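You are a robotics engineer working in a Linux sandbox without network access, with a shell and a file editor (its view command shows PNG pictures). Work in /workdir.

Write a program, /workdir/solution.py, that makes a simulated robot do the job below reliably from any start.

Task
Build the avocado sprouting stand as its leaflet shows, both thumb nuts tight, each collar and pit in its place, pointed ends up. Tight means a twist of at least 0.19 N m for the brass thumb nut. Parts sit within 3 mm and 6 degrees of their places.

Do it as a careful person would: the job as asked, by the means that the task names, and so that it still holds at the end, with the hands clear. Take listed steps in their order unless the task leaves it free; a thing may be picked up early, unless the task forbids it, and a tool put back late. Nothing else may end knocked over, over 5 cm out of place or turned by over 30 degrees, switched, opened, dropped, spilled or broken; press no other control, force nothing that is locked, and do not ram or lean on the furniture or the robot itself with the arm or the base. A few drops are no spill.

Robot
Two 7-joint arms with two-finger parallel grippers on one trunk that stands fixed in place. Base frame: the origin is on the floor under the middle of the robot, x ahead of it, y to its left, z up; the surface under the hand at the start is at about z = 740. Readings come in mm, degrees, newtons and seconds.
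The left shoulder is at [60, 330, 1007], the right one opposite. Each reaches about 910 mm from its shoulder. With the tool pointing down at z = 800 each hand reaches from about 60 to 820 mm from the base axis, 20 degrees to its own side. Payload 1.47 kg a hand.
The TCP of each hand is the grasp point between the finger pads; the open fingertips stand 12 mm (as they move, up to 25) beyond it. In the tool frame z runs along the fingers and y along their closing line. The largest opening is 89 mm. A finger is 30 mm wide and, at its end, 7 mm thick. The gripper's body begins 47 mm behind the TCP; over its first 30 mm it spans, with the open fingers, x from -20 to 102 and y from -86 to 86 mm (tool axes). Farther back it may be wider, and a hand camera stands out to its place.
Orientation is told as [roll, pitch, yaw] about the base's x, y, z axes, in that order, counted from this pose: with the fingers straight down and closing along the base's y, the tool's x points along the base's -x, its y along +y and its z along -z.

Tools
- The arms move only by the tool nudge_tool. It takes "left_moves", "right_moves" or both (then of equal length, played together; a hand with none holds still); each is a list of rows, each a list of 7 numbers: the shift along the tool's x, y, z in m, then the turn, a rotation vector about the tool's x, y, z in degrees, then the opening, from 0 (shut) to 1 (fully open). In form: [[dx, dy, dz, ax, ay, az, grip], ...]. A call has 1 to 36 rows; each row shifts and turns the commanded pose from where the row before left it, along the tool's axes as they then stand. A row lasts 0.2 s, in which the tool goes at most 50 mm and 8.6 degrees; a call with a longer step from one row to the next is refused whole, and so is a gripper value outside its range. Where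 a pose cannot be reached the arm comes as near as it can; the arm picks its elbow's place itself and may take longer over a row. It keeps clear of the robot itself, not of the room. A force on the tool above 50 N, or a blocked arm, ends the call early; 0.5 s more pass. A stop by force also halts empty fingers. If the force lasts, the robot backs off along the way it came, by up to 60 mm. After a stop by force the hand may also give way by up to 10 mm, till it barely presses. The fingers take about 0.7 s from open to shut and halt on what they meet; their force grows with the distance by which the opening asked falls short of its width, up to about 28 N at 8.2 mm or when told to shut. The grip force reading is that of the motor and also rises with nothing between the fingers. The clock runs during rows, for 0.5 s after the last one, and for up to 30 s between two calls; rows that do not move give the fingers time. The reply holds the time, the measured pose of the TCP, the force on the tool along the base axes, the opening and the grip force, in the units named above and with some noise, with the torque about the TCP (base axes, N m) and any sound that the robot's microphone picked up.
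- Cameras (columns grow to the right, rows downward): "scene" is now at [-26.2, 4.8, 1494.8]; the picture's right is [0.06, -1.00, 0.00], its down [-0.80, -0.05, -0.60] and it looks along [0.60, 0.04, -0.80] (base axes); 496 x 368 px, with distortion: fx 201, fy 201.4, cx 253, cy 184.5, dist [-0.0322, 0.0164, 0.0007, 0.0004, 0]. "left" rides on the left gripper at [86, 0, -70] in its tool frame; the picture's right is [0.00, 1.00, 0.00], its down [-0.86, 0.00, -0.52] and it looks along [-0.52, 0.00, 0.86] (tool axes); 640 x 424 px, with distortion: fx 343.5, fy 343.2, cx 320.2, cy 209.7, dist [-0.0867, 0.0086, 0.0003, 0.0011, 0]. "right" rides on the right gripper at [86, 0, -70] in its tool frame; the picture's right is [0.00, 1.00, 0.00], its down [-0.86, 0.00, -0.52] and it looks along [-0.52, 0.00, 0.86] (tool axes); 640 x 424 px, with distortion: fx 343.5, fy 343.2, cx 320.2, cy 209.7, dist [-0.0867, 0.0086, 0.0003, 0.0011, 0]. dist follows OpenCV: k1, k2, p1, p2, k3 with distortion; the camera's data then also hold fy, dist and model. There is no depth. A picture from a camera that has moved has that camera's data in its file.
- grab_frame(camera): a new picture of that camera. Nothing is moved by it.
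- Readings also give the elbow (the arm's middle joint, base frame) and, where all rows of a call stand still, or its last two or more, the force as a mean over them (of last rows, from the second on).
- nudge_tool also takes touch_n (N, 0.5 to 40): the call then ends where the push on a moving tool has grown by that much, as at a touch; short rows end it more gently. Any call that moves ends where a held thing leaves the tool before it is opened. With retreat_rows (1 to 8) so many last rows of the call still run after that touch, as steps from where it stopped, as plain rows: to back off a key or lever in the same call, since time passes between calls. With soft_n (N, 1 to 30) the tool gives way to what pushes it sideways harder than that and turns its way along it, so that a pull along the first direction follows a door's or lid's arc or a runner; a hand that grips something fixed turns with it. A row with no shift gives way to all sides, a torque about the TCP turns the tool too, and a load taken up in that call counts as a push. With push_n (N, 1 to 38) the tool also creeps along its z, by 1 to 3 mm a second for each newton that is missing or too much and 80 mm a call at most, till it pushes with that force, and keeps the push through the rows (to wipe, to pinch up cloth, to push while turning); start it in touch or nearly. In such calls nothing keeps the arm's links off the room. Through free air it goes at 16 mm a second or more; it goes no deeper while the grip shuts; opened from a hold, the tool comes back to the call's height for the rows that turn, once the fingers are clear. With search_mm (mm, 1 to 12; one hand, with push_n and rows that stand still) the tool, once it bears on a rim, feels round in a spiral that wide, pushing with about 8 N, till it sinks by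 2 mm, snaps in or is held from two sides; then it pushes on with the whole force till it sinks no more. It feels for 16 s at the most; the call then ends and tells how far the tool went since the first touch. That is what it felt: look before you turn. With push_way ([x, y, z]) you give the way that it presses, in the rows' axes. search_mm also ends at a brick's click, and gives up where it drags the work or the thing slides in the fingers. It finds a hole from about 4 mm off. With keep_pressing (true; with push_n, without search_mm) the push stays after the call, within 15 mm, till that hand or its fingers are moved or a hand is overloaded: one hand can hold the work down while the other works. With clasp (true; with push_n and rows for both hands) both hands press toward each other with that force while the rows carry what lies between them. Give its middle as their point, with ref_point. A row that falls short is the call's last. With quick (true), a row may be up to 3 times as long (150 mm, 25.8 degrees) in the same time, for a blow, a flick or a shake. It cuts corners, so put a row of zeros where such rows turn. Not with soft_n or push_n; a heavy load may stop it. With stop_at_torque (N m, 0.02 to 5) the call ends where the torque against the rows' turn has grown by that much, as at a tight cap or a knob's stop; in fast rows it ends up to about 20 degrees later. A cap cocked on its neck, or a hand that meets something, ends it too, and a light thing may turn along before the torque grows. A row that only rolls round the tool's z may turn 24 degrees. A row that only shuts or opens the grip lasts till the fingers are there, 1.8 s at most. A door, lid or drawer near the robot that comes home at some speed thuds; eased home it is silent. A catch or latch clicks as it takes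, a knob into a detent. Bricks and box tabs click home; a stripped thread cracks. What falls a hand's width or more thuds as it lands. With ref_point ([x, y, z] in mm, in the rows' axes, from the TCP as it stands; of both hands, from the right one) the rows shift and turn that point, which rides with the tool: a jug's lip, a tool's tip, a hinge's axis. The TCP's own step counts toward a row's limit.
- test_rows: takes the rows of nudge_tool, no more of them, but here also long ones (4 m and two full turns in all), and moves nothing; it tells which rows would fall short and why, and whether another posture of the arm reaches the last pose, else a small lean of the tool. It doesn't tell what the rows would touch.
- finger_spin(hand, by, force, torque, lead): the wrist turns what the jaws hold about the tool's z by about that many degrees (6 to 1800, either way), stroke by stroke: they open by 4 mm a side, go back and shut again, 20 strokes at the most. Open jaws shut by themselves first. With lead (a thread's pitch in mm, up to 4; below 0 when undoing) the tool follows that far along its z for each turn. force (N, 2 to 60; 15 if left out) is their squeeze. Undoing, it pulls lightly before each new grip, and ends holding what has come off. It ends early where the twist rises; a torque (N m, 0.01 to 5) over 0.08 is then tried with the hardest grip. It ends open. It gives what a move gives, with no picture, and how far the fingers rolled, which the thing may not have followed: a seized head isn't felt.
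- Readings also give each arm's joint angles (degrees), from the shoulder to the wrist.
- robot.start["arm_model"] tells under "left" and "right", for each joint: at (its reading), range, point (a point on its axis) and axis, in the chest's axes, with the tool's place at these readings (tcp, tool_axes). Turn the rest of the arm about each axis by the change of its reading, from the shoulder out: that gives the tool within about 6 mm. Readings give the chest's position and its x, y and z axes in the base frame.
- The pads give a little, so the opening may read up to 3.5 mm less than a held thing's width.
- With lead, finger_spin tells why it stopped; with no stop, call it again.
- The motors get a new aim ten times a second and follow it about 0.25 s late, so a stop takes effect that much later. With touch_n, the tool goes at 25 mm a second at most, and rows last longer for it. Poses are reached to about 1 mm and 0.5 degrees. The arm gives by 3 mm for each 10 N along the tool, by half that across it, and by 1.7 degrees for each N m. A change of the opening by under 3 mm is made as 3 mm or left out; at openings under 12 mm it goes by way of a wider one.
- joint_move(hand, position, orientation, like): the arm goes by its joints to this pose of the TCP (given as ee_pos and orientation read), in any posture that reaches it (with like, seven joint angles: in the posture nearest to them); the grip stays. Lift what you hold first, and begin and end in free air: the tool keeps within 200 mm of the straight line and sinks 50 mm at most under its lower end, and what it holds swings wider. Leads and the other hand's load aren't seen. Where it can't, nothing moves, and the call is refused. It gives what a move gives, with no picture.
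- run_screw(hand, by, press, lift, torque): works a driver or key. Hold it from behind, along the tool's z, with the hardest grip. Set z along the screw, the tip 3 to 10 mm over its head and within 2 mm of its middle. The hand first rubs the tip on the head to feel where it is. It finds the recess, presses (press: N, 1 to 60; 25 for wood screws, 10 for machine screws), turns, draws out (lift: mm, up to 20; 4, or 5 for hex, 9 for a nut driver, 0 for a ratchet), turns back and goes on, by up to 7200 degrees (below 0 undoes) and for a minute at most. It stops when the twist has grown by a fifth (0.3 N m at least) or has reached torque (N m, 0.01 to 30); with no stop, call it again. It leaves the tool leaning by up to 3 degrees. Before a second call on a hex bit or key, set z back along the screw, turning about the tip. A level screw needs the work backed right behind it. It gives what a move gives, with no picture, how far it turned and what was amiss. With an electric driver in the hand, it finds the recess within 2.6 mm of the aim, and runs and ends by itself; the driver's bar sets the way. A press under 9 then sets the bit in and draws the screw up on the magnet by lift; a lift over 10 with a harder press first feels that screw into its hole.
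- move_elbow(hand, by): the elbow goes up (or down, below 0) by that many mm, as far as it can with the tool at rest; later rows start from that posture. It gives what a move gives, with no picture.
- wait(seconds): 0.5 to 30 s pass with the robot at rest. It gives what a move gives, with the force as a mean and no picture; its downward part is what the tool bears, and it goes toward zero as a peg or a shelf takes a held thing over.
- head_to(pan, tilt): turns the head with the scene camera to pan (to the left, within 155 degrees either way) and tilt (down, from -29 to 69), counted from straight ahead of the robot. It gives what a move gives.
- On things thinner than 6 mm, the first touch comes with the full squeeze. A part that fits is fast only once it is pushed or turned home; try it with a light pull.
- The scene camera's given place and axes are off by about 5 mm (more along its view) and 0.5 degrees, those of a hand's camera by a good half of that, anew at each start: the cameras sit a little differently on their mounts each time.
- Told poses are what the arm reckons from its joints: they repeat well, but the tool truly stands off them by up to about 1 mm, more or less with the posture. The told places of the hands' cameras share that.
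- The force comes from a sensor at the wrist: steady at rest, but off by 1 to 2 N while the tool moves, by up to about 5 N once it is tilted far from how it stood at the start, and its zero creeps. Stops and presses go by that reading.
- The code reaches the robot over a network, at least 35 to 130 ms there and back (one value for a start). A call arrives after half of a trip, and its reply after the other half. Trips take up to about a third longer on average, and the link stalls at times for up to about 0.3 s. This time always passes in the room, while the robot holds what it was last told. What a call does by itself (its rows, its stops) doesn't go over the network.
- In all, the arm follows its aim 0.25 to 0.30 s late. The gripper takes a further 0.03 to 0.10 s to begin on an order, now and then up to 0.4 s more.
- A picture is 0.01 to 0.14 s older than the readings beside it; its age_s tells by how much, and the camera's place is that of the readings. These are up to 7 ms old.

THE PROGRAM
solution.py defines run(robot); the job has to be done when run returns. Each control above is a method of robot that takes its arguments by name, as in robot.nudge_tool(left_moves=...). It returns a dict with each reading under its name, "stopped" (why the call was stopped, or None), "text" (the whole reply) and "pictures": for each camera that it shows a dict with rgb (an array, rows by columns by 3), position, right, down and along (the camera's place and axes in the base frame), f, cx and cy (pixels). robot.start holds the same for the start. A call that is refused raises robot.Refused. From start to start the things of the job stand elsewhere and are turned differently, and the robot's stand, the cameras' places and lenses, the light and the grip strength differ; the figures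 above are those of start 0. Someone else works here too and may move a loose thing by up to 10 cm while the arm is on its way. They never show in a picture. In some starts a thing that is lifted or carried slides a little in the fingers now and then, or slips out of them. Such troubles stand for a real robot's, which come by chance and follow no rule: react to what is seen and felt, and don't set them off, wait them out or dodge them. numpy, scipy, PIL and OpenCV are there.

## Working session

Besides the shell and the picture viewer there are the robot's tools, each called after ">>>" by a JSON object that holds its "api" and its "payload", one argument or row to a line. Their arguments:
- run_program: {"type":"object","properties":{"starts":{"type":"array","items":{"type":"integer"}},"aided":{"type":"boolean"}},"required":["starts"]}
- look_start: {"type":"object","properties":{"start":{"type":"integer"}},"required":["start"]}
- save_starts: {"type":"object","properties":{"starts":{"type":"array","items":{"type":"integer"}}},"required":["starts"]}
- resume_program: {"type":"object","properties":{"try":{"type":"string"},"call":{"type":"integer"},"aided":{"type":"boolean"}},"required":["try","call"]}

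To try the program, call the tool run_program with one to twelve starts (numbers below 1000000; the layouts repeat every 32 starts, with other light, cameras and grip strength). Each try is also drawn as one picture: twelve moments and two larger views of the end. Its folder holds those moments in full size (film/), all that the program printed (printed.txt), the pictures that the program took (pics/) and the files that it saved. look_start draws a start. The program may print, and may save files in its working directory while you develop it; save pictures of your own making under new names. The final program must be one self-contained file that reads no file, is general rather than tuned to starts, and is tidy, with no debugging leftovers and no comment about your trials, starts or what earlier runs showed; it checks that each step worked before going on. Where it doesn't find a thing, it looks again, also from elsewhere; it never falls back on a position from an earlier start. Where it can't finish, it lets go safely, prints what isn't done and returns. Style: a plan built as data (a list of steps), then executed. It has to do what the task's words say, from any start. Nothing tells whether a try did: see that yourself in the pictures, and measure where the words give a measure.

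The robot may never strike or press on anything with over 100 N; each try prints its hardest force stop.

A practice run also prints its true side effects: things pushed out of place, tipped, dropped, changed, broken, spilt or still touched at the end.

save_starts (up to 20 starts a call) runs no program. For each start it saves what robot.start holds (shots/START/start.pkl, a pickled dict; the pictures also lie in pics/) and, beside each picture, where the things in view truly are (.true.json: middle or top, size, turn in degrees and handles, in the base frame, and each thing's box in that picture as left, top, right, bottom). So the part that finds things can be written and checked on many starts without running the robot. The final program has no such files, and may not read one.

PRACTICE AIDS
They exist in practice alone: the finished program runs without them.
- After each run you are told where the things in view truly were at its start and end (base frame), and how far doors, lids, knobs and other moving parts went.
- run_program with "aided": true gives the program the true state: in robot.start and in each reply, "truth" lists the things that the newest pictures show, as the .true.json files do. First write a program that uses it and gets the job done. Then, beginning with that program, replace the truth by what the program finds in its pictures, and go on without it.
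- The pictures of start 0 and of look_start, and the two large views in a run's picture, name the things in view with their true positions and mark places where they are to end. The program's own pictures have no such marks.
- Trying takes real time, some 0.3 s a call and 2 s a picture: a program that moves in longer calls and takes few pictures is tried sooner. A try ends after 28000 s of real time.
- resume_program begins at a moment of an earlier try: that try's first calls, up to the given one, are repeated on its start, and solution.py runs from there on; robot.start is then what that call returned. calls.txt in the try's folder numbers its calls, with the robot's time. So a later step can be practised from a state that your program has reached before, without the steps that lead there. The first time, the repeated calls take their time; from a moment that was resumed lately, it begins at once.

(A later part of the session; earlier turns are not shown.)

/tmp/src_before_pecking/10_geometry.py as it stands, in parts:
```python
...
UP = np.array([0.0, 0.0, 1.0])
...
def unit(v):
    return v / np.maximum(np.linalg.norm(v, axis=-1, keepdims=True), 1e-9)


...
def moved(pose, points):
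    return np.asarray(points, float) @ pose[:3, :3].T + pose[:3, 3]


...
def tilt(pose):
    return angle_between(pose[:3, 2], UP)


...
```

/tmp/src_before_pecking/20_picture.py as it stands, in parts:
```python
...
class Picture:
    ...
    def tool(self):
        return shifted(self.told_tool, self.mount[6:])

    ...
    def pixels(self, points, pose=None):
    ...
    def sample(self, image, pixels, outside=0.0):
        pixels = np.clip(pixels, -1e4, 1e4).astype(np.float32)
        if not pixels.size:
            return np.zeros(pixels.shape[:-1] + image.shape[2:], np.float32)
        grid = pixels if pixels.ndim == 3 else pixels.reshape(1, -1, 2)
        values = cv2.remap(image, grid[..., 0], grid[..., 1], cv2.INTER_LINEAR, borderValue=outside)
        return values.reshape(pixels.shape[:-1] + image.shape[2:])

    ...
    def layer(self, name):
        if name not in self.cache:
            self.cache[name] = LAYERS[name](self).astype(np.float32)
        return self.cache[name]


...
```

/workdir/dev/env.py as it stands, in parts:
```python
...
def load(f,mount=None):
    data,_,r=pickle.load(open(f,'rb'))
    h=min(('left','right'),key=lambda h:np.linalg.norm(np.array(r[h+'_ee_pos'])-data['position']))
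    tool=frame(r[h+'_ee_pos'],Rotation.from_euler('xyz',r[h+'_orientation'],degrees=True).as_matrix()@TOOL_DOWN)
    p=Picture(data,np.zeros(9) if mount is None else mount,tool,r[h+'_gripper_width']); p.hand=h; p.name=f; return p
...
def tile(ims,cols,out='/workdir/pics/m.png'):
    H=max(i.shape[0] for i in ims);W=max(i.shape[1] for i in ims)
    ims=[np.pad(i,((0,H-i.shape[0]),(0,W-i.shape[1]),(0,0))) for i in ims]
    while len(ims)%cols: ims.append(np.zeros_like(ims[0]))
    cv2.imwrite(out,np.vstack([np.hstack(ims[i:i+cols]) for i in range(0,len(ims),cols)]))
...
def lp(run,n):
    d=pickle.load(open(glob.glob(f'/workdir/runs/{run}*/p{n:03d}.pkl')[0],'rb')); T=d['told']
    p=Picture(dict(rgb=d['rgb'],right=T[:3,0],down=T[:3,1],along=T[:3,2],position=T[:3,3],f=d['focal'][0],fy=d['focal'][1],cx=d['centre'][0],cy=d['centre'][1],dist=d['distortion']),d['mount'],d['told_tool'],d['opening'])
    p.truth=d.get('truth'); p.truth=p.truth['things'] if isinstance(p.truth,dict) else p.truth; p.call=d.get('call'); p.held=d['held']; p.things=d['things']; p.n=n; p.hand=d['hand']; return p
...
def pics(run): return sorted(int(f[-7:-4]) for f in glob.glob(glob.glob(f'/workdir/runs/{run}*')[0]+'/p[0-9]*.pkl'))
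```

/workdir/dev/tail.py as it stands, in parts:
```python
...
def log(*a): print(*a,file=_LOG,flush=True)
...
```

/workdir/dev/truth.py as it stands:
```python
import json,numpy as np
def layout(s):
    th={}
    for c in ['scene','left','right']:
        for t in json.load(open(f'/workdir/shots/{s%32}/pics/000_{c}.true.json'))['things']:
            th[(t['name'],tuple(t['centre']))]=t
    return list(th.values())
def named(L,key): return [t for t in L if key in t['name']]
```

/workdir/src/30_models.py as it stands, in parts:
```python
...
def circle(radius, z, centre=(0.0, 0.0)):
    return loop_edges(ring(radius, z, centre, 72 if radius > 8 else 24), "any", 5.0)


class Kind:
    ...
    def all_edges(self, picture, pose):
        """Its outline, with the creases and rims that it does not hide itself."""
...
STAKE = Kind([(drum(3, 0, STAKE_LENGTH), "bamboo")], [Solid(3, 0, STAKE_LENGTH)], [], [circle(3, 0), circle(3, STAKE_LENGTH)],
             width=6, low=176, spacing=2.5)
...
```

```bash
cd /workdir && awk '/^STEP 14/{f=1} f' runs/018_start98/log.txt | cut -c1-190 | head -90
```

```text
STEP 14 the stake t1373.8 cpu 156
  MOVE STAKE [ 713.2 -385.4  752.5] right final=True to [667.8 -48.6 746. ] cost 14 [173.  10.  -0.] c2 [-120.   10.   -0.] c12
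  #455 t1380 r nudge_ n20  p[ 710.9 -385.5 1011.2] a[173.3   9.9   0.1] F[ 0.7 -0.3  0.5] w28.4  q[-16  29  16  75  -9  68   7]
    study STAKE p[122] ag1.96 at[ 714.1 -384.7  752.5] d[ 0.9  0.7 -0. ] r[-0.  0. -0.]
  #457 t1382 r nudge_ n1  p[ 711.1 -384.   995.5] a[173.5   9.8   0.2] F[0.3 0.  0.3] w28.4  
  #458 t1384 r nudge_ n1 {'touch_n': 6} p[ 711.4 -384.1  954.8] a[173.5   9.8   0.2] F[0.6 0.  0. ] w28.4  
    study STAKE p[123] ag1.94 at[ 714.1 -384.6  752.5] d[ 0.1  0.2 -0. ] r[-0.  0. -0.]
  #460 t1386 r nudge_ n2  p[ 711.4 -383.9  955.3] a[173.5   9.8   0.2] F[0.3 0.  0.3] w6.0  
    hold p124 (1.5, 0.05, 0.05) ag0.62 [ 0.2 -0.   0.   0.  -0.  -0. ]
    hold p124 (0.05, 5, 3) ag0.89 [ 0.   0.  -0.7 -0.  -3.3 -0. ]
  #462 t1388 r nudge_ n5  p[ 711.3 -384.5 1004.9] a[173.5   9.8   0.2] F[ 0.4 -0.1 -0.1] w6.0  
  #463 t1393 r nudge_ n19  p[ 665.9  -50.1 1044.5] a[-120.2   10.1    0.3] F[ 0.5 -0.4  0.4] w6.0  q[  5  38  31  59 -14  79 -29]
    hold p125 (0.05, 5, 3) ag0.91 [ 0.  -0.   0.3 -0.   0.8 -0. ]
    hold p125 (4, 5, 6) ag0.88 [ 2.  -0.  -2.4 -0.   0.4 -0. ]
    meas STAND p[125] ag0.84 at[647.1  -9.9 740. ] d[ 0.2 -0.3  0. ] r[-0.  0. -0.]
    home [666.9 -51.2 949. ]
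  #465 t1395 r nudge_ n2  p[ 666.4  -51.1 1036.7] a[-120.3    9.    -0.1] F[0.5 0.  0.4] w6.0  
  #466 t1397 r nudge_ n36 {'touch_n': 3} p[ 666.9  -50.8 1032.6] a[-120.3    9.    -0.1] F[ 0.7 -0.1  0.5] w6.0 STOP row 5: touch q[  5  38  31  59 -14  79 -29]
  #467 t1398 r nudge_ n2  p[ 666.4  -52.1 1036.2] a[-120.3    9.    -0.2] F[ 0.1 -0.1  0.2] w6.0  
  #468 t1400 r nudge_ n36 {'touch_n': 3} p[ 666.5  -51.7 1032.4] a[-120.3    9.    -0.2] F[0.1 0.1 0.5] w6.0 STOP row 5: touch q[  5  38  31  59 -14  79 -29]
  #469 t1401 r nudge_ n2  p[ 667.2  -51.9 1036.3] a[-120.3    9.    -0.2] F[ 0.2 -0.1  0.3] w6.0  
  #470 t1403 r nudge_ n36 {'touch_n': 3} p[ 667.6  -51.6 1032.3] a[-120.3    9.    -0.2] F[0.4 0.  0.6] w6.0 STOP row 5: touch q[  5  39  31  59 -14  79 -29]
  #471 t1404 r nudge_ n2  p[ 666.8  -52.  1036.2] a[-120.2    8.6    0.1] F[ 0.2 -0.3  0.1] w6.0  
  #472 t1406 r nudge_ n36 {'touch_n': 3} p[ 666.7  -51.6 1032.1] a[-120.2    8.6   -0. ] F[ 0.3 -0.1  0.9] w6.0 STOP row 5: touch q[  6  39  30  58 -14  80 -29]
  #473 t1407 r nudge_ n2  p[ 667.5  -52.1 1035.7] a[-120.2    8.5   -0. ] F[ 0.4 -0.1  0.2] w6.0  
  #474 t1409 r nudge_ n36 {'touch_n': 3} p[ 667.5  -51.9 1032.4] a[-120.2    8.5   -0. ] F[ 0.6 -0.2  0.6] w6.0 STOP row 5: touch q[  6  39  30  58 -14  80 -29]
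  #475 t1410 r nudge_ n2  p[ 667.6  -51.7 1036.7] a[-120.3    9.1   -0.2] F[0.7 0.  0. ] w6.0  
  #476 t1412 r nudge_ n36 {'touch_n': 3} p[ 667.5  -51.7 1032.4] a[-120.3    9.1   -0.2] F[0.2 0.  0.5] w6.0 STOP row 5: touch q[  6  39  30  59 -14  79 -29]
  #477 t1413 r nudge_ n2  p[ 667.5  -51.8 1036.1] a[-120.3    9.    -0.2] F[ 0.2  0.1 -0.1] w6.0  
  #478 t1415 r nudge_ n36 {'touch_n': 3} p[ 667.6  -51.4 1032.5] a[-120.3    9.1   -0.2] F[ 0.4 -0.1  0.8] w6.0 STOP row 5: touch q[  6  39  30  59 -14  79 -29]
  #479 t1416 r nudge_ n2  p[ 668.   -52.4 1036.1] a[-120.3    8.6    0.1] F[ 0.5 -0.3  0.1] w6.0  
  #480 t1418 r nudge_ n36 {'touch_n': 3} p[ 667.5  -52.  1032.5] a[-120.3    8.7    0.1] F[ 0.1 -0.4  0.7] w6.0 STOP row 5: touch q[  6  39  30  58 -14  79 -29]
  #481 t1419 r nudge_ n2  p[ 665.6  -51.1 1035.3] a[-120.3    8.8    0.1] F[ 0.3 -0.2  0. ] w6.0  
  #482 t1421 r nudge_ n36 {'touch_n': 3} p[ 665.9  -50.9 1032.1] a[-120.3    8.8    0.1] F[0.3 0.1 0.7] w6.0 STOP row 5: touch q[  6  38  30  59 -14  79 -29]
  #483 t1422 r nudge_ n2  p[ 667.9  -52.2 1036.1] a[-120.3    8.8    0.1] F[0.5 0.1 0.5] w6.0  
  #484 t1424 r nudge_ n36 {'touch_n': 3} p[ 667.8  -51.8 1032.3] a[-120.3    8.8    0.1] F[0.4 0.  1. ] w6.0 STOP row 5: touch q[  6  39  30  58 -14  79 -29]
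  #485 t1426 r nudge_ n2  p[ 666.   -49.9 1036.8] a[-120.3    8.8    0.1] F[ 0.4 -0.1  0.1] w6.0  
  #486 t1427 r nudge_ n36 {'touch_n': 3} p[ 665.8  -50.4 1032.4] a[-120.3    9.     0.1] F[0.4 0.  0.6] w6.0 STOP row 5: touch q[  6  38  30  60 -14  78 -29]
  #487 t1429 r nudge_ n2  p[ 665.   -51.4 1035.9] a[-120.3    9.     0.1] F[0.3 0.  0.1] w6.0  
  #488 t1430 r nudge_ n36 {'touch_n': 3} p[ 664.6  -51.3 1032.4] a[-120.3    9.     0.1] F[ 0.1 -0.2  1. ] w6.0 STOP row 5: touch q[  6  38  30  60 -14  78 -29]
  #489 t1432 r nudge_ n2  p[ 668.5  -51.9 1036.2] a[-120.3    8.9   -0.3] F[ 0.4 -0.1  0.3] w6.0  
  #490 t1433 r nudge_ n36 {'touch_n': 3} p[ 669.   -51.3 1032.4] a[-120.3    8.9   -0.3] F[0.6 0.1 0.7] w6.0 STOP row 5: touch q[  6  39  30  58 -14  80 -29]
  #491 t1435 r nudge_ n2  p[ 665.5  -49.8 1036.3] a[-120.3    8.9   -0.3] F[ 0.2 -0.2 -0.1] w6.0  
  #492 t1436 r nudge_ n36 {'touch_n': 3} p[ 665.9  -49.5 1032.2] a[-120.3    8.9   -0.3] F[ 0.5 -0.1  0.6] w6.0 STOP row 5: touch q[  6  38  30  59 -13  79 -29]
  #493 t1438 r nudge_ n2  p[ 666.6  -52.2 1036.8] a[-120.3    8.9   -0.3] F[0.2 0.  0. ] w6.0  
  #494 t1439 r nudge_ n36 {'touch_n': 3} p[ 667.1  -51.8 1032.2] a[-120.3    8.9   -0.3] F[0.6 0.  0.7] w6.0 STOP row 5: touch q[  6  38  30  59 -13  79 -29]
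  #495 t1441 r nudge_ n2  p[ 667.1  -49.6 1035.9] a[-120.3    8.6    0.4] F[ 0.3 -0.2  0.1] w6.0  
  #496 t1442 r nudge_ n36 {'touch_n': 3} p[ 666.8  -49.1 1032.2] a[-120.3    8.7    0.4] F[ 0.5 -0.1  0.6] w6.0 STOP row 5: touch q[  7  38  29  58 -14  79 -29]
LOWER STAKE False pecks 16 [ 1.   0.8 83.1] tilt 0.5
  #497 t1443 r nudge_ n1  p[ 667.   -48.9 1041.4] a[-120.2    8.6    0.4] F[ 0.5 -0.1  0.1] w6.0  
  #498 t1445 r nudge_ n4  p[ 666.5  -51.  1045. ] a[-120.3    9.2    0.1] F[ 0.3 -0.3  1.1] w6.0  
    hold p126 (0.05, 5, 3) ag0.81 [-0.   0.   0.1 -0.   1.2  0. ]
    hold p126 (4, 5, 6) ag0.81 [-0.2  0.   0.4 -0.   1.3 -0. ]
    meas STAND p[126] ag0.79 at[647.5  -9.6 740. ] d[0.3 0.3 0. ] r[-0.  0.  0.]
    home [667.4 -50.6 949.2]
  #500 t1447 r nudge_ n2  p[ 667.   -51.1 1036.1] a[-120.3    7.7   -0.1] F[ 0.3 -0.2  0.1] w6.0  
  #501 t1449 r nudge_ n36 {'touch_n': 3} p[ 667.4  -50.9 1031.8] a[-120.3    7.7   -0.2] F[0.3 0.2 0.7] w6.0 STOP row 5: touch q[  8  40  28  56 -14  82 -29]
  #502 t1450 r nudge_ n2  p[ 667.8  -51.1 1036.1] a[-120.3    7.7   -0.2] F[ 0.2 -0.3  0.1] w6.0  
  #503 t1452 r nudge_ n36 {'touch_n': 3} p[ 667.8  -50.8 1031.6] a[-120.3    7.7   -0.2] F[0.3 0.3 0.9] w6.0 STOP row 5: touch q[  8  40  28  55 -14  82 -29]
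  #504 t1453 r nudge_ n2  p[ 667.9  -50.9 1035.8] a[-120.3    7.7   -0.2] F[ 0.6 -0.1  0.2] w6.0  
  #505 t1455 r nudge_ n36 {'touch_n': 3} p[ 667.5  -51.  1031.8] a[-120.3    7.6   -0.1] F[0.5 0.  0.7] w6.0 STOP row 5: touch q[  8  40  28  56 -14  82 -29]
  #506 t1456 r nudge_ n2  p[ 668.7  -50.2 1035.7] a[-120.3    7.7   -0.2] F[ 0.4 -0.2 -0.1] w6.0  
  #507 t1458 r nudge_ n36 {'touch_n': 3} p[ 668.4  -50.7 1032. ] a[-120.3    7.7   -0.2] F[0.6 0.4 0.9] w6.0 STOP row 5: touch q[  8  40  28  55 -14  82 -29]
  #508 t1459 r nudge_ n2  p[ 666.5  -50.  1035.9] a[-120.3    7.7   -0.2] F[ 0.1 -0.1  0. ] w6.0  
  #509 t1461 r nudge_ n36 {'touch_n': 3} p[ 667.   -49.9 1031.8] a[-120.3    7.7   -0.2] F[0.4 0.2 0.7] w6.0 STOP row 5: touch q[  8  40  28  56 -14  81 -29]
  #510 t1462 r nudge_ n2  p[ 668.9  -52.2 1035.6] a[-120.3    7.7   -0.2] F[ 0.5  0.3 -0.1] w6.0  
  #511 t1464 r nudge_ n36 {'touch_n': 3} p[ 668.1  -51.9 1031.6] a[-120.3    7.7   -0.2] F[0.5 0.1 0.8] w6.0 STOP row 5: touch q[  8  40  28  56 -14  82 -29]
  #512 t1465 r nudge_ n2  p[ 666.5  -51.6 1036.2] a[-120.3    7.7   -0.2] F[0.5 0.2 0.2] w6.0  
  #513 t1467 r nudge_ n36 {'touch_n': 3} p[ 666.4  -51.3 1031.7] a[-120.3    7.7   -0.2] F[ 0.6 -0.1  0.6] w6.0 STOP row 5: touch q[  8  39  28  56 -14  81 -29]
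  #514 t1468 r nudge_ n2  p[ 667.7  -49.5 1035.7] a[-120.3    7.7   -0.1] F[0.4 0.2 0. ] w6.0  
  #515 t1470 r nudge_ n36 {'touch_n': 3} p[ 668.1  -49.6 1031.8] a[-120.2    7.9    0.2] F[0.2 0.  0.5] w6.0 STOP row 5: touch q[  8  40  28  56 -14  81 -29]
  #516 t1472 r nudge_ n2  p[ 668.   -49.6 1035.3] a[-120.2    7.8    0.2] F[ 0.4 -0.3  0.1] w6.0  
  #517 t1473 r nudge_ n36 {'touch_n': 3} p[ 667.6  -48.7 1031.5] a[-120.2    7.8    0.4] F[ 0.5 -0.3  1. ] w6.0 STOP row 5: touch q[  8  39  28  56 -14  81 -29]
  #518 t1475 r nudge_ n2  p[ 669.2  -51.7 1035.3] a[-120.3    7.6   -0.1] F[0.4 0.5 0.3] w6.0  
  #519 t1476 r nudge_ n36 {'touch_n': 3} p[ 668.5  -51.6 1031.7] a[-120.3    7.6   -0.1] F[ 0.5 -0.2  0.6] w6.0 STOP row 5: touch q[  8  40  28  55 -14  82 -29]
  #520 t1478 r nudge_ n2  p[ 667.2  -48.9 1035.7] a[-120.3    7.6    0. ] F[ 0.7 -0.2  0.4] w6.0  
  #521 t1480 r nudge_ n36 {'touch_n': 3} p[ 667.1  -49.  1031.5] a[-120.3    7.6   -0.1] F[ 0.5 -0.1  0.7] w6.0 STOP row 5: touch q[  8  40  28  56 -14  82 -29]
  #522 t1481 r nudge_ n2  p[ 667.1  -52.4 1035.3] a[-120.3    7.7   -0.1] F[0.7 0.4 0.1] w6.0  
  #523 t1483 r nudge_ n36 {'touch_n': 3} p[ 667.4  -52.  1031.5] a[-120.3    7.6   -0.1] F[0.6 0.4 0.4] w6.0 STOP row 5: touch q[  8  40  28  56 -13  81 -30]
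  #524 t1484 r nudge_ n2  p[ 668.7  -50.8 1035.9] a[-120.3    7.6   -0.1] F[ 0.3 -0.2  0.2] w6.0  
  #525 t1486 r nudge_ n36 {'touch_n': 3} p[ 668.4  -51.2 1031.5] a[-120.3    7.6   -0.1] F[0.4 0.  0.6] w6.0 STOP row 5: touch q[  8  40  27  55 -13  82 -30]
  #526 t1487 r nudge_ n2  p[ 668.2  -49.1 1036. ] a[-120.3    7.6   -0.1] F[ 0.2 -0.1  0. ] w6.0  
  #527 t1489 r nudge_ n36 {'touch_n': 3} p[ 667.6  -49.5 1031.6] a[-120.3    7.6   -0.1] F[0.6 0.  1. ] w6.0 STOP row 5: touch q[  9  40  27  55 -13  82 -29]
  #528 t1490 r nudge_ n2  p[ 669.   -50.7 1035.3] a[-120.3    7.6   -0.1] F[0.5 0.1 0. ] w6.0  
  #529 t1492 r nudge_ n36 {'touch_n': 3} p[ 668.6  -50.7 1031.5] a[-120.3    7.6   -0.1] F[0.4 0.2 0.7] w6.0 STOP row 5: touch q[  8  40  27  55 -13  82 -30]
  #530 t1494 r nudge_ n2  p[ 666.   -50.7 1036.2] a[-120.3    7.6    0. ] F[ 0.5 -0.1  0.3] w6.0  
  #531 t1496 r nudge_ n36 {'touch_n': 3} p[ 665.9  -50.4 1031.5] a[-120.3    7.6   -0.1] F[0.7 0.1 0.5] w6.0 STOP row 5: touch q[  8  39  27  56 -13  81 -29]
LOWER STAKE False pecks 16 [-1.7  0.1 82.3] tilt 0.1
  #532 t1497 r nudge_ n1  p[ 665.8  -50.3 1040.5] a[-120.3    7.6   -0.1] F[ 0.3  0.  -0.1] w6.0  
  #533 t1498 r nudge_ n3  p[ 667.1  -50.1 1043.8] a[-120.3    7.6   -0.1] F[ 0.4 -0.2 -0.1] w6.0  
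```

```bash
cd /workdir && cat dev/show.py dev/crop.py dev/t_held.py; python - <<'E'
exec(open('/workdir/dev/env.py').read())
for n in (124,125,126,127,128):
    p=lp('018_start98',n)
    if not p.held: continue
    T=p.tool@p.held[1]
    t=[t for t in p.truth if t['name'].startswith('bamboo')]
    r=[t for t in p.truth if 'rail' in t['name'] and 'rest' not in t['name']]
    b=[t for t in p.truth if t['name']=='sprouting stand base']
    print(n,moved(T,(0,0,100)),tilt(T),np.degrees(T[:2,2]),[(x['centre'],x['tilt']) for x in t],[(x['name'],x['centre'],x['yaw']) for x in r+b])
E
```

```text
# show.py run cols scale n1 n2 .. [-o] (-o: overlay believed poses)
exec(open('/workdir/dev/env.py').read())
a=[x for x in sys.argv[1:] if x!='-o']; ims=[]; sc=float(a[2])
for n in a[3:]:
    r=a[0]
    if ':' in n: r,n=n.split(':')
    p=lp(r,int(n)); im=cv2.resize(p.rgb[:,:,::-1].copy(),None,fx=sc,fy=sc,interpolation=cv2.INTER_CUBIC if sc>=1 else cv2.INTER_AREA)
    if '-o' in sys.argv:
        for nm,T in [(t[0],t[1]) for t in p.things]+([(p.held[0],p.tool@p.held[1])] if p.held else []):
            if ((moved(T,KIND[nm].cloud)-p.eye)@p.pose[:3,2]).min()<10: continue
            for e in KIND[nm].all_edges(p,T):
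                for u in p.pixels(moved(T,e.points[::2])):
                    u=((u+.5)*sc).astype(int)
                    if 0<=u[0]<im.shape[1] and 0<=u[1]<im.shape[0]: im[u[1],u[0]]=(0,255,0)
    cv2.putText(im,str(n),(4,16),0,.6,(0,0,255),2); ims.append(im)
tile(ims,int(a[1]))
# crop.py RUN cols half scale n:x,y,z ... [-o]  -> crops around a 3D point (last point is reused)
exec(open('/workdir/dev/env.py').read())
a=[x for x in sys.argv[1:] if x!='-o']; ims=[]; half=float(a[2]); size=int(a[3]); r=a[0]
for it in a[4:]:
    if '/' in it: r,it=it.split('/')
    n=it.split(':')[0]
    if ':' in it: pt=np.array(it.split(':')[1].split(','),float)
    p=lp(r,int(n)); u=p.pixels(pt); sc=size/2/(half*p.focal[0]/((pt-p.eye)@p.pose[:3,2]))
    M=np.array([[sc,0,size/2-sc*u[0]],[0,sc,size/2-sc*u[1]]]); im=cv2.warpAffine(p.rgb[:,:,::-1].copy(),M,(size,size),flags=cv2.INTER_CUBIC)
    if '-o' in sys.argv:
        for nm,T in [(t[0],t[1]) for t in p.things]:
            if np.linalg.norm(moved(T,KIND[nm].cloud)-pt,axis=1).min()>25: continue
            for e in KIND[nm].all_edges(p,T):
                for v in p.pixels(moved(T,e.points)):
                    v=np.round(M@[*v,1]).astype(int)
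                    if 0<=v[0]<size and 0<=v[1]<size: im[v[1],v[0]]=(0,255,0)
    cv2.putText(im,n,(4,16),0,.5,(0,0,255),1); ims.append(im)
tile(ims,int(a[1]))
# t_held.py RUN name : true tilt of a pit at each picture
exec(open('/workdir/dev/env.py').read())
r,name=sys.argv[1:3]; o=''; last=None
for n in pics(r):
    d=pickle.load(open(glob.glob(f'/workdir/runs/{r}*/p{n:03d}.pkl')[0],'rb')); th=d['truth']; th=th['things'] if isinstance(th,dict) else th or []
    t=[t for t in th if t['name'].startswith(name) and 'tilt' in t]
    if t:
        held=d['held'] and d['held'][0]==name; cur=(held,t[0]['tilt'],tuple(t[0]['centre']))
        if cur!=last: o+=f" p{n}{'H' if held else ''}:{t[0]['tilt']}"
        last=cur
print(r,name,o)
124 [ 713.93 -384.48  852.64] 0.21941033736828228 [0.04 0.21] [([714.0, -385.0, 852.0], 0)] [('vase rail', [648.0, -9.0, 824.0], -90.0), ('sprouting stand base', [648.0, -9.0, 751.0], -90.0)]
125 [667.59 -48.11 940.6 ] 0.20706728151247777 [-0.21  0.01] [([667.0, -49.0, 940.0], 0)] [('vase rail', [648.0, -9.0, 824.0], -90.0), ('sprouting stand base', [648.0, -9.0, 751.0], -90.0)]
126 [667.98 -48.73 940.13] 0.07249272564252413 [ 0.03 -0.07] [([666.0, -52.0, 940.0], 2)] [('vase rail', [648.0, -9.0, 824.0], -90.0), ('sprouting stand base', [648.0, -9.0, 751.0], -90.0)]
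127 [668.07 -48.53 940.52] 0.27272723213912187 [0.21 0.17] [([664.0, -54.0, 941.0], 4)] [('vase rail', [648.0, -9.0, 824.0], -90.0), ('sprouting stand base', [648.0, -9.0, 751.0], -90.0)]
128 [ 714.03 -384.74  900.9 ] 0.08683346876505295 [0.08 0.04] [([711.0, -385.0, 901.0], 2)] [('vase rail', [648.0, -9.0, 824.0], -90.0), ('sprouting stand base', [648.0, -9.0, 751.0], -90.0)]
```

```bash
cd /workdir && for r in 018_start97 018_start101 018_start104 018_start107; do echo == $r; awk '/^STEP 14/{f=1} f' runs/$r/log.txt | grep -E "hold|LOWER|MOVE|SITS|touch'" | cut -c1-170 | head -14; done; python - <<'E'
exec(open('/workdir/dev/env.py').read())
ims=[]
for n in (125,126,127):
    p=lp('018_start98',n); T=p.tool@p.held[1]; pt=moved(T,(0,0,0)); u=p.pixels(pt); size=420; sc=6
    M=np.array([[sc,0,size/2-sc*u[0]],[0,sc,size/2-sc*u[1]]]); im=cv2.warpAffine(p.rgb[:,:,::-1].copy(),M,(size,size),flags=cv2.INTER_CUBIC)
    for e in STAKE.all_edges(p,T):
        for v in p.pixels(moved(T,e.points)):
            v=np.round(M@[*v,1]).astype(int); cv2.circle(im,tuple(map(int,v)),1,(0,255,0),-1)
    ims.append(im)
tile(ims,3)
E
```

```text
== 018_start97
  MOVE STAKE [ 747.6 -298.7  752.7] right final=True to [653.6 -35.4 745.9] cost 11 [-179.   10.    0.] c2 [-122.   10.   -0.] c9
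    hold p132 (1.5, 0.05, 0.05) ag0.65 [ 0.1  0.   0.  -0.  -0.  -0. ]
    hold p132 (0.05, 5, 3) ag0.90 [-0.  -0.  -0.7 -0.  -3.3  0. ]
    hold p133 (0.05, 5, 3) ag0.99 [ 0.  -0.  -0.1 -0.  -0.5 -0. ]
    hold p133 (4, 5, 6) ag0.97 [ 3.2 -0.  -4.1 -0.  -1.2 -0. ]
LOWER STAKE True pecks 1 [ 0.5 -0.3  0.8] tilt 0.2
SITS STAKE True 1 [-0.1 -0.8  0. ] tilt 0.0 [-0. -0.] TRUE t0 [654.0, -36.0, 846.0]
SITS bare True 2 [0.6 0.4 0.3] tilt 2.2 [-2.2 -0. ] TRUE t2 [635.0, 81.0, 874.0]
SITS sprouted True 2 [0.6 1.7 0.3] tilt 2.6 [ 0.4 -2.5] TRUE t2 [634.0, 4.0, 871.0]
SITS leafy True 2 [-1.2 -0.3  0.4] tilt 3.1 [2.6 1.7] TRUE t3 [633.0, -72.0, 893.0]
== 018_start101
  MOVE STAKE [ 671.3 -378.7  752.3] right final=True to [656.9 -36.9 745.9] cost 10 [176.  10.   0.] c1 [-117.   10.   -0.] c9
  MOVE STAKE [ 671.3 -378.7  752.3] right final=True to [656.9 -36.9 745.9] cost 10 [176.  10.   0.] c1 [-117.   10.   -0.] c9
    hold p228 (1.5, 0.05, 0.05) ag0.67 [-0. -0.  0. -0. -0.  0.]
    hold p228 (0.05, 5, 3) ag0.90 [-0.  -0.  -0.4 -0.  -2.7  0. ]
    hold p229 (0.05, 5, 3) ag0.93 [ 0.  -0.  -0.3  0.   0.1  0. ]
    hold p229 (4, 5, 6) ag0.91 [ 3.1  0.  -4.1 -0.  -0.6 -0. ]
LOWER STAKE True pecks 0 [ 0.3 -1.3  0.6] tilt 0.1
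SITS STAKE False 1 [ 2.2  3.  -0. ] tilt 0.0 [ 0. -0.] TRUE t0 [657.0, -37.0, 846.0]
SITS STAKE True 3 [ 0.2 -0.7 -0. ] tilt 0.0 [-0. -0.] TRUE t0 [657.0, -37.0, 846.0]
SITS bare True 2 [ 0.7 -0.2  1. ] tilt 3.8 [-3.8  0. ] TRUE t4 [630.0, 79.0, 874.0]
SITS sprouted True 2 [-0.1  0.3  0.8] tilt 2.3 [ 0.2 -2.3] TRUE t2 [634.0, 1.0, 871.0]
SITS leafy False 2 [-2.3  4.4  1.2] tilt 14.1 [  6.  -12.6] TRUE t18 [641.0, -83.0, 891.0]
  MOVE leafy [634.8 -69.7 854.7] right final=True to [638.4 -75.7 852.4] cost 103 [106. -69.   5.] c52 [108. -50.   0.] c31
    hold p245 (1.5, 0.05, 0.05) ag0.74 [ 0.8 -0.  -0.  -0.5  0.  -0.6]
== 018_start104
  MOVE STAKE [ 725.4 -436.6  752.2] right final=True to [670.8 -58.  745.9] cost 12 [176.  10.   0.] c2 [-125.   10.   -0.] c10
    hold p180 (1.5, 0.05, 0.05) ag0.71 [ 0.2 -0.   0.  -0.   0.  -0. ]
    hold p180 (0.05, 5, 3) ag0.92 [-0.  -0.  -0.4  0.  -1.8  0. ]
    hold p181 (0.05, 5, 3) ag0.92 [ 0.  -0.   0.2 -0.   1.   0. ]
    hold p181 (4, 5, 6) ag0.92 [ 5.  -0.  -5.7  0.  -0.1  0. ]
LOWER STAKE True pecks 2 [ 0.9  0.1 -0.1] tilt 0.1
SITS STAKE False 1 [2.6 3.9 0. ] tilt 0.0 [ 0. -0.] TRUE t0 [671.0, -58.0, 846.0]
SITS STAKE True 3 [-0.4  0.  -0. ] tilt 0.0 [-0. -0.] TRUE t0 [671.0, -58.0, 846.0]
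SITS bare True 2 [0.8 0.6 0.6] tilt 1.4 [-1.4 -0.3] TRUE t2 [661.0, 60.0, 874.0]
SITS sprouted True 2 [-0.2 -0.3  0.5] tilt 3.3 [2.5 2.2] TRUE t3 [654.0, -18.0, 871.0]
SITS leafy True 2 [0.  0.5 0.9] tilt 0.8 [-0.7  0.5] TRUE t1 [645.0, -96.0, 893.0]
== 018_start107
  MOVE STAKE [ 719.5 -384.6  752. ] right final=True to [666.8 -11.6 745.9] cost 13 [177.  10.   0.] c2 [-120.   10.   -0.] c11
    hold p132 (1.5, 0.05, 0.05) ag0.66 [ 0.1  0.   0.   0.  -0.   0. ]
    hold p132 (0.05, 5, 3) ag0.89 [ 0.   0.  -0.7  0.  -3.3 -0. ]
    hold p133 (0.05, 5, 3) ag0.90 [ 0.  -0.  -2.3 -0.  -0.2 -0. ]
    hold p133 (4, 5, 6) ag0.88 [ 3.4 -0.  -4.1  0.  -1.1  0. ]
LOWER STAKE True pecks 0 [1.4 1.8 2.4] tilt 0.1
SITS STAKE False 1 [ 2.2  3.5 -0. ] tilt 0.0 [ 0. -0.] TRUE t0 [666.0, -12.0, 846.0]
SITS STAKE True 3 [-0.2 -0.3 -0. ] tilt 0.0 [0. 0.] TRUE t0 [666.0, -12.0, 846.0]
SITS bare True 2 [-0.9 -0.6  0.6] tilt 1.5 [0.8 1.3] TRUE t1 [646.0, 105.0, 874.0]
SITS sprouted True 2 [1.4 2.1 0.7] tilt 4.3 [-1.5 -4.1] TRUE t4 [647.0, 28.0, 871.0]
SITS leafy True 2 [-1.   0.   0.6] tilt 2.6 [ 1.4 -2.2] TRUE t3 [646.0, -50.0, 893.0]
```

View /workdir/pics/m.png

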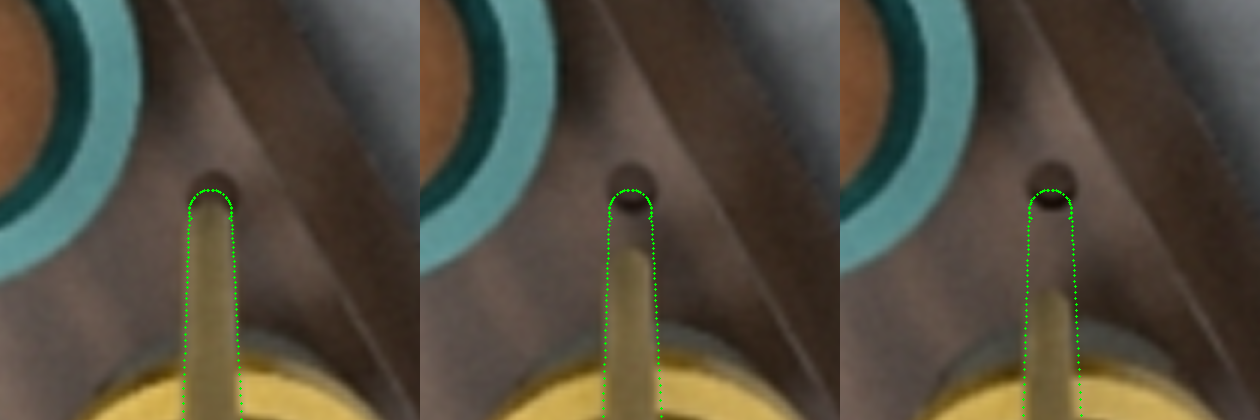

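```bash
cd /workdir && cat > dev/t_tip.py <<'E'
exec(open('/workdir/dev/env.py').read())
import re
ims=[]
cases=[]
for d in sorted(glob.glob('/workdir/runs/01[2-9]*')+glob.glob('/workdir/runs/02*')):
    if not os.path.exists(d+'/log.txt'): continue
    r=os.path.basename(d)
    for n in pics(r)[-260:]:
        h=pickle.load(open(f'{d}/p{n:03d}.pkl','rb'))['held']
        if h and h[0]=='STAKE':
            p=lp(r,n); T=p.tool@p.held[1]
            if T[2,3]>830 and T[2,3]<860: cases.append((r,n))
for r,n in cases[:12]:
    p=lp(r,n); hold=p.held[1]; T=p.tool@hold
    away=unit((T[:3,3]-p.eye)*(1,1,0)); s=np.arange(-20,10,0.25)
    u=p.pixels(T[:3,3]+s[:,None]*away); tn=p.sample(p.layer('tone'),u); b=p.sample(p.layer('bamboo'),u)
    k=np.cumsum(b-0.5).argmax()
    side=np.cross(away,UP); t=np.arange(-8,8.1,0.25); c=p.sample(p.layer('bamboo'),p.pixels(T[:3,3]+(s[k]-5)*away+t[:,None]*side))
    print(r,n,'end %.2f'%s[k],'side %.2f'%(np.sum(t*np.maximum(c-0.3,0))/np.sum(np.maximum(c-0.3,0))),'blue',tn[k-12:k+13:3,1])
    u=p.pixels(T[:3,3]); size=200; sc=6
    M=np.array([[sc,0,size/2-sc*u[0]],[0,sc,size/2-sc*u[1]]]); im=cv2.warpAffine(p.rgb[:,:,::-1].copy(),M,(size,size),flags=cv2.INTER_CUBIC); im=np.clip(im*1.5,0,255).astype(np.uint8)
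    cv2.circle(im,(100,100),1,(0,255,0),-1); ims.append(im)
tile(ims,6)
E
python dev/t_tip.py
```

```text
012_start2 203 end -20.00 side 0.21 blue []
018_start101 229 end -20.00 side -4.91 blue []
018_start104 181 end -20.00 side -3.58 blue []
018_start107 133 end -20.00 side nan blue []
018_start97 133 end -20.00 side -5.06 blue []
018_start98 125 end -20.00 side -3.00 blue []
018_start98 126 end -20.00 side -3.21 blue []
018_start98 127 end -20.00 side -5.08 blue []/workdir/dev/t_tip.py:19: RuntimeWarning: invalid value encountered in scalar divide
  print(r,n,'end %.2f'%s[k],'side %.2f'%(np.sum(t*np.maximum(c-0.3,0))/np.sum(np.maximum(c-0.3,0))),'blue',tn[k-12:k+13:3,1])
```

View /workdir/pics/m.png

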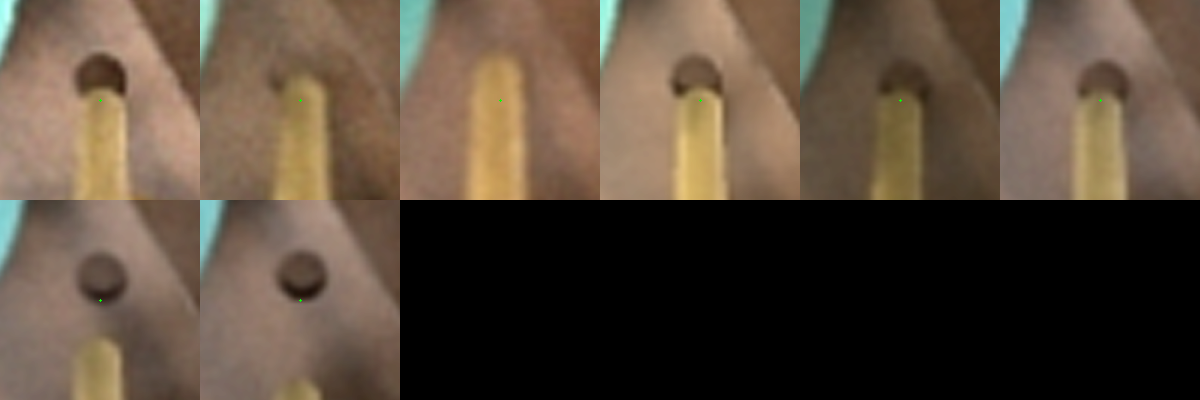

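```bash
cd /workdir && cat > dev/t_tip.py <<'E'
exec(open('/workdir/dev/env.py').read())
cases=[('012_start2',203),('018_start101',229),('018_start104',181),('018_start107',133),('018_start97',133),('018_start98',125),('018_start98',126),('018_start98',127)]
for r,n in cases:
    p=lp(r,n); hold=p.held[1]; T=p.tool@hold
    away=unit((T[:3,3]-p.eye)*(1,1,0)); s=np.arange(-20,10,2.)
    u=p.pixels(T[:3,3]+s[:,None]*away); tn=p.sample(p.layer('tone'),u)
    print(r,n,'\n red ',(100*tn[:,0]).round().astype(int),'\n blue',(100*tn[:,1]).round().astype(int),'\n ligh',(100*tn[:,2]).round().astype(int))
E
python dev/t_tip.py
```

```text
012_start2 203 
 red  [20 20 20 21 19 19 15 26 31 25 18 19 18 19 18] 
 blue [-13 -15 -14 -13 -12 -11 -12 -23 -28 -38 -37 -39 -41 -45 -43] 
 ligh [ -64  -58  -57  -59  -57  -56  -58 -112 -131 -105  -57  -52  -45  -45  -43]
018_start101 229 
 red  [21 18 19 20 19 19 20 20 18 16 18 19 16 19 19] 
 blue [-16 -16 -15 -14 -17 -13 -11 -17 -26 -33 -40 -39 -42 -41 -43] 
 ligh [-81 -68 -65 -66 -66 -66 -72 -84 -76 -54 -58 -58 -51 -48 -46]
018_start104 181 
 red  [17 19 18 18 17 17 18 18 17 17 17 17 17 17 17] 
 blue [-18 -17 -15 -15 -10 -10 -16 -29 -38 -41 -42 -44 -43 -43 -43] 
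 ligh [-77 -74 -69 -69 -67 -69 -71 -56 -44 -42 -40 -41 -40 -40 -39]
018_start107 133 
 red  [21 18 20 20 19 19 19 22 24 20 16 16 17 18 18] 
 blue [-16 -13 -14 -14 -14 -13 -12 -17 -19 -30 -40 -43 -43 -44 -44] 
 ligh [ -81  -64  -59  -58  -56  -57  -62  -93 -103  -85  -59  -55  -49  -44  -43]
018_start97 133 
 red  [20 19 20 22 19 19 18 21 24 20 16 16 16 17 17] 
 blue [-17 -16 -15 -15 -14 -13 -12 -13 -24 -33 -37 -41 -40 -43 -43] 
 ligh [ -88  -82  -78  -76  -77  -77  -81  -96 -112  -98  -68  -62  -60  -60  -60]
018_start98 125 
 red  [21 20 21 20 19 17 17 20 26 24 18 17 16 17 17] 
 blue [-15 -15 -14 -14 -13 -12 -11 -13 -21 -27 -34 -40 -41 -40 -43] 
 ligh [ -77  -63  -57  -56  -54  -55  -57  -71 -101  -92  -61  -52  -44  -42  -42]
018_start98 126 
 red  [20 20 20 20 19 19 17 21 22 24 24 19 19 18 17] 
 blue [-14 -15 -13 -12 -11 -11 -12 -15 -15 -14 -15 -13 -19 -31 -41] 
 ligh [ -58  -52  -49  -49  -47  -51  -54  -90  -92 -109 -126  -73  -68  -52  -44]
018_start98 127 
 red  [19 18 19 20 19 18 19 25 24 28 24 19 20 20 21] 
 blue [-14 -14 -14 -14 -12 -10 -10 -18 -22 -21 -16 -13 -13 -15 -15] 
 ligh [ -56  -49  -46  -44  -43  -48  -56  -98  -98 -131 -103  -59  -58  -56  -60]
```

```bash
cd /workdir && grep -n "did not get to" runs/018_start101/log.txt; n=$(grep -n "^STEP 14" runs/018_start101/log.txt | cut -d: -f1); sed -n "$((n-12)),$((n+14))p" runs/018_start101/log.txt | cut -c1-230; m=$(grep -n "did not get to" runs/018_start101/log.txt | head -1 | cut -d: -f1); echo ...; sed -n "$((m-8)),$((m+6))p" runs/018_start101/log.txt | cut -c1-230
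```

```text
833:TROUBLE the right hand did not get to its pose (out of reach)
966:TROUBLE the right hand did not get to its pose (stopped in row 7 (right hand): the held thing left the tool; the commanded pose is now the measured one)
  #676 t1787 r nudge_ n3  p[640.9 -81.5 896.5] a[107.9 -51.3   0.1] F[ 1.4 -0.4  3.8] w34.8  
  #677 t1788 r nudge_ n3  p[640.4 -81.8 896.3] a[107.9 -51.3   0.1] F[ 2.  -0.1  3.5] w34.8  
POISE True [0.12, -0.15, 1.84] lean [ 0.4 -0.1] seat [637.7 -74.1 852.5] nominal [-1.4  0. ]
  #678 t1790 r nudge_ n2  p[640.2 -81.6 895.4] a[108.2 -51.2  -0.5] F[1.3 0.4 2.3] w56.5  
  #679 t1791 r nudge_ n3  p[ 651.9 -120.9  930.7] a[108.2 -51.2  -0.5] F[1.6 0.  1.8] w56.5  
  #680 t1796 r nudge_ n17  p[ 412.4 -329.6 1046. ] a[-179.7   31.1    0.3] F[ 0.8  1.2 -0.5] w88.5  q[ 31 -55 -25 154 -34  51  26]
  #681 t1797 r joint_ n0  p[ 412.6 -330.4 1044.3] a[-179.9   31.    -0.2] F[ 0.7  0.9 -0.7] w88.5  
  #682 t1802 r nudge_ n16  p[637.8 -74.9 960.9] a[ 93.7 -19.9   0.3] F[0.5 0.  0.6] w88.5  q[ -4  31  29  83   5  64 105]
  #684 t1811 r nudge_ n32  p[638.3 -74.5 960.9] a[-46.3 -20.2  -0.3] F[-0.9  0.4 -0.1] w88.5  q[ -5  39  53  79 -52  79 -81]
    meas STAND p[224, 225] ag0.81 at[634.1   1.1 740. ] d[-0.9 -2.6 -0. ] r[ 0.   0.  -0.2]
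    study leafy p[224, 225] ag1.81 at[636.9 -75.1 852.7] d[-0.1  0.6  0.2] r[2.2 0.7 0. ]
SITS leafy True 2 [-0.9  1.8  0.2] tilt 2.3 [ 0.7 -2.2] TRUE t1 [639.0, -76.0, 893.0]
STEP 14 the stake t1810.9 cpu 236
  MOVE STAKE [ 671.3 -378.7  752.3] right final=True to [656.9 -36.9 745.9] cost 10 [176.  10.   0.] c1 [-117.   10.   -0.] c9
  #686 t1815 r nudge_ n20  p[ 646.6 -155.5 1010.9] a[-82.5 -12.2   0.1] F[-1.  -0.5  0.1] w27.5 STOP row 7: the held thing left the tool q[ -7  39  47  66 -38  92 -62]
TROUBLE the right hand did not get to its pose (stopped in row 7 (right hand): the held thing left the tool; the commanded pose is now the measured one)
  MOVE STAKE [ 671.3 -378.7  752.3] right final=True to [656.9 -36.9 745.9] cost 10 [176.  10.   0.] c1 [-117.   10.   -0.] c9
  #687 t1819 r nudge_ n15  p[ 411.6 -330.2 1045.9] a[179.8  31.1  -0.1] F[ 0.6  0.8 -0.9] w27.5  q[-41 -60  31 152  43  57 -33]
  #688 t1821 r joint_ n0  p[ 412.  -329.8 1044.3] a[179.9  30.8  -0.1] F[ 0.6  0.5 -0.9] w27.5  
  #689 t1824 r nudge_ n9  p[ 669.5 -378.3 1012. ] a[176.6  10.2   0.2] F[ 0.1 -0.3  0. ] w27.5  q[-2 18 -3 88  1 63 -2]
    study STAKE p[226] ag1.91 at[ 672.3 -378.   752.3] d[ 1.1  0.8 -0. ] r[-0.  0. -0.]
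  #691 t1826 r nudge_ n1  p[ 669.4 -377.7  995.4] a[176.6  10.2   0.2] F[ 0.1  0.1 -0.2] w27.5  
  #692 t1829 r nudge_ n1 {'touch_n': 6} p[ 670.4 -378.   955.2] a[176.6  10.2   0.2] F[ 0.2  0.4 -0.1] w27.5  
    study STAKE p[227] ag1.92 at[ 672.5 -378.5  752.3] d[ 0.2 -0.4 -0. ] r[-0.  0. -0.]
  #694 t1831 r nudge_ n2  p[ 670.4 -378.4  955.4] a[176.5  10.2  -0.3] F[-0.1 -0.2  0. ] w6.0  
    hold p228 (1.5, 0.05, 0.05) ag0.67 [-0. -0.  0. -0. -0.  0.]
    hold p228 (0.05, 5, 3) ag0.90 [-0.  -0.  -0.4 -0.  -2.7  0. ]
...
  #583 t1541 l nudge_ n3  p[629.9 -80.2 894.1] a[ 34.5 -50.3  -3.2] F[-0.3 -0.1  2.2] w34.8  
  #584 t1543 l nudge_ n3  p[629.5 -80.7 894.3] a[ 34.3 -50.   -2.8] F[-0.6 -0.3  1.2] w34.8  
POISE True [-0.06, -0.18, 1.41] lean [ 0.4 -0.1] seat [638.7 -74.9 852.5] nominal [1.  1.6]
  #585 t1545 l nudge_ n2  p[629.1 -80.7 894.6] a[ 34.3 -50.   -2.9] F[-1.2 -0.8 -0.2] w57.5  
  #586 t1547 l nudge_ n3  p[ 593.9 -102.7  930.4] a[ 34.4 -50.   -2.9] F[-1.  -0.4  0.3] w57.5  
  #587 t1553 l nudge_ n28  p[ 339.6  469.4 1070.5] a[-160.1   14.9   -0.2] F[-1.1 -0.9  0. ] w57.5  q[ 26 -59 -32 139 -34  81  26]
  #588 t1560 r nudge_ n23  p[638.9 -75.  961.4] a[-46.4 -19.9  -0.1] F[-0.5  0.3  0. ] w88.5  q[  51   31  -28   82   -5   64 -104]
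  #590 t1567 r nudge_ n32  p[642.4 -75.3 970.7] a[ 94.  -20.1  -1.3] F[ 4.2  0.6 11.6] w90.0  q[ 53  38 -52  79  51  78  81]
TROUBLE the right hand did not get to its pose (out of reach)
  #591 t1572 r nudge_ n16  p[ 411.1 -330.6 1044. ] a[-179.8   29.7    0.4] F[ 0.9  1.  -0.4] w88.5  q[ 60 -70 -39 150 -56  72  44]
  #592 t1574 r joint_ n0  p[ 413.  -329.9 1044.9] a[-179.9   30.8    0.1] F[ 0.8  0.9 -0.4] w88.5  
  #593 t1578 r nudge_ n16  p[638.6 -74.9 961.9] a[ 93.6 -20.2  -0.1] F[ 1.  -0.1  1.6] w88.5  q[ -4  31  29  83   6  63 104]
  #595 t1586 r nudge_ n32  p[638.6 -75.1 961.6] a[-46.3 -20.3   0. ] F[-0.4  0.4  0. ] w88.5  q[ -4  38  51  80 -51  78 -81]
    meas STAND p[197, 198] ag0.82 at[634.2   0.9 740. ] d[ 0.5 -0.5 -0. ] r[ 0.   0.  -0.3]
    study leafy p[197, 198] ag1.38 at[632.9 -79.7 853.5] d[-3.8 -3.3  1. ] r[-11.3  13.7  -0.5]
```

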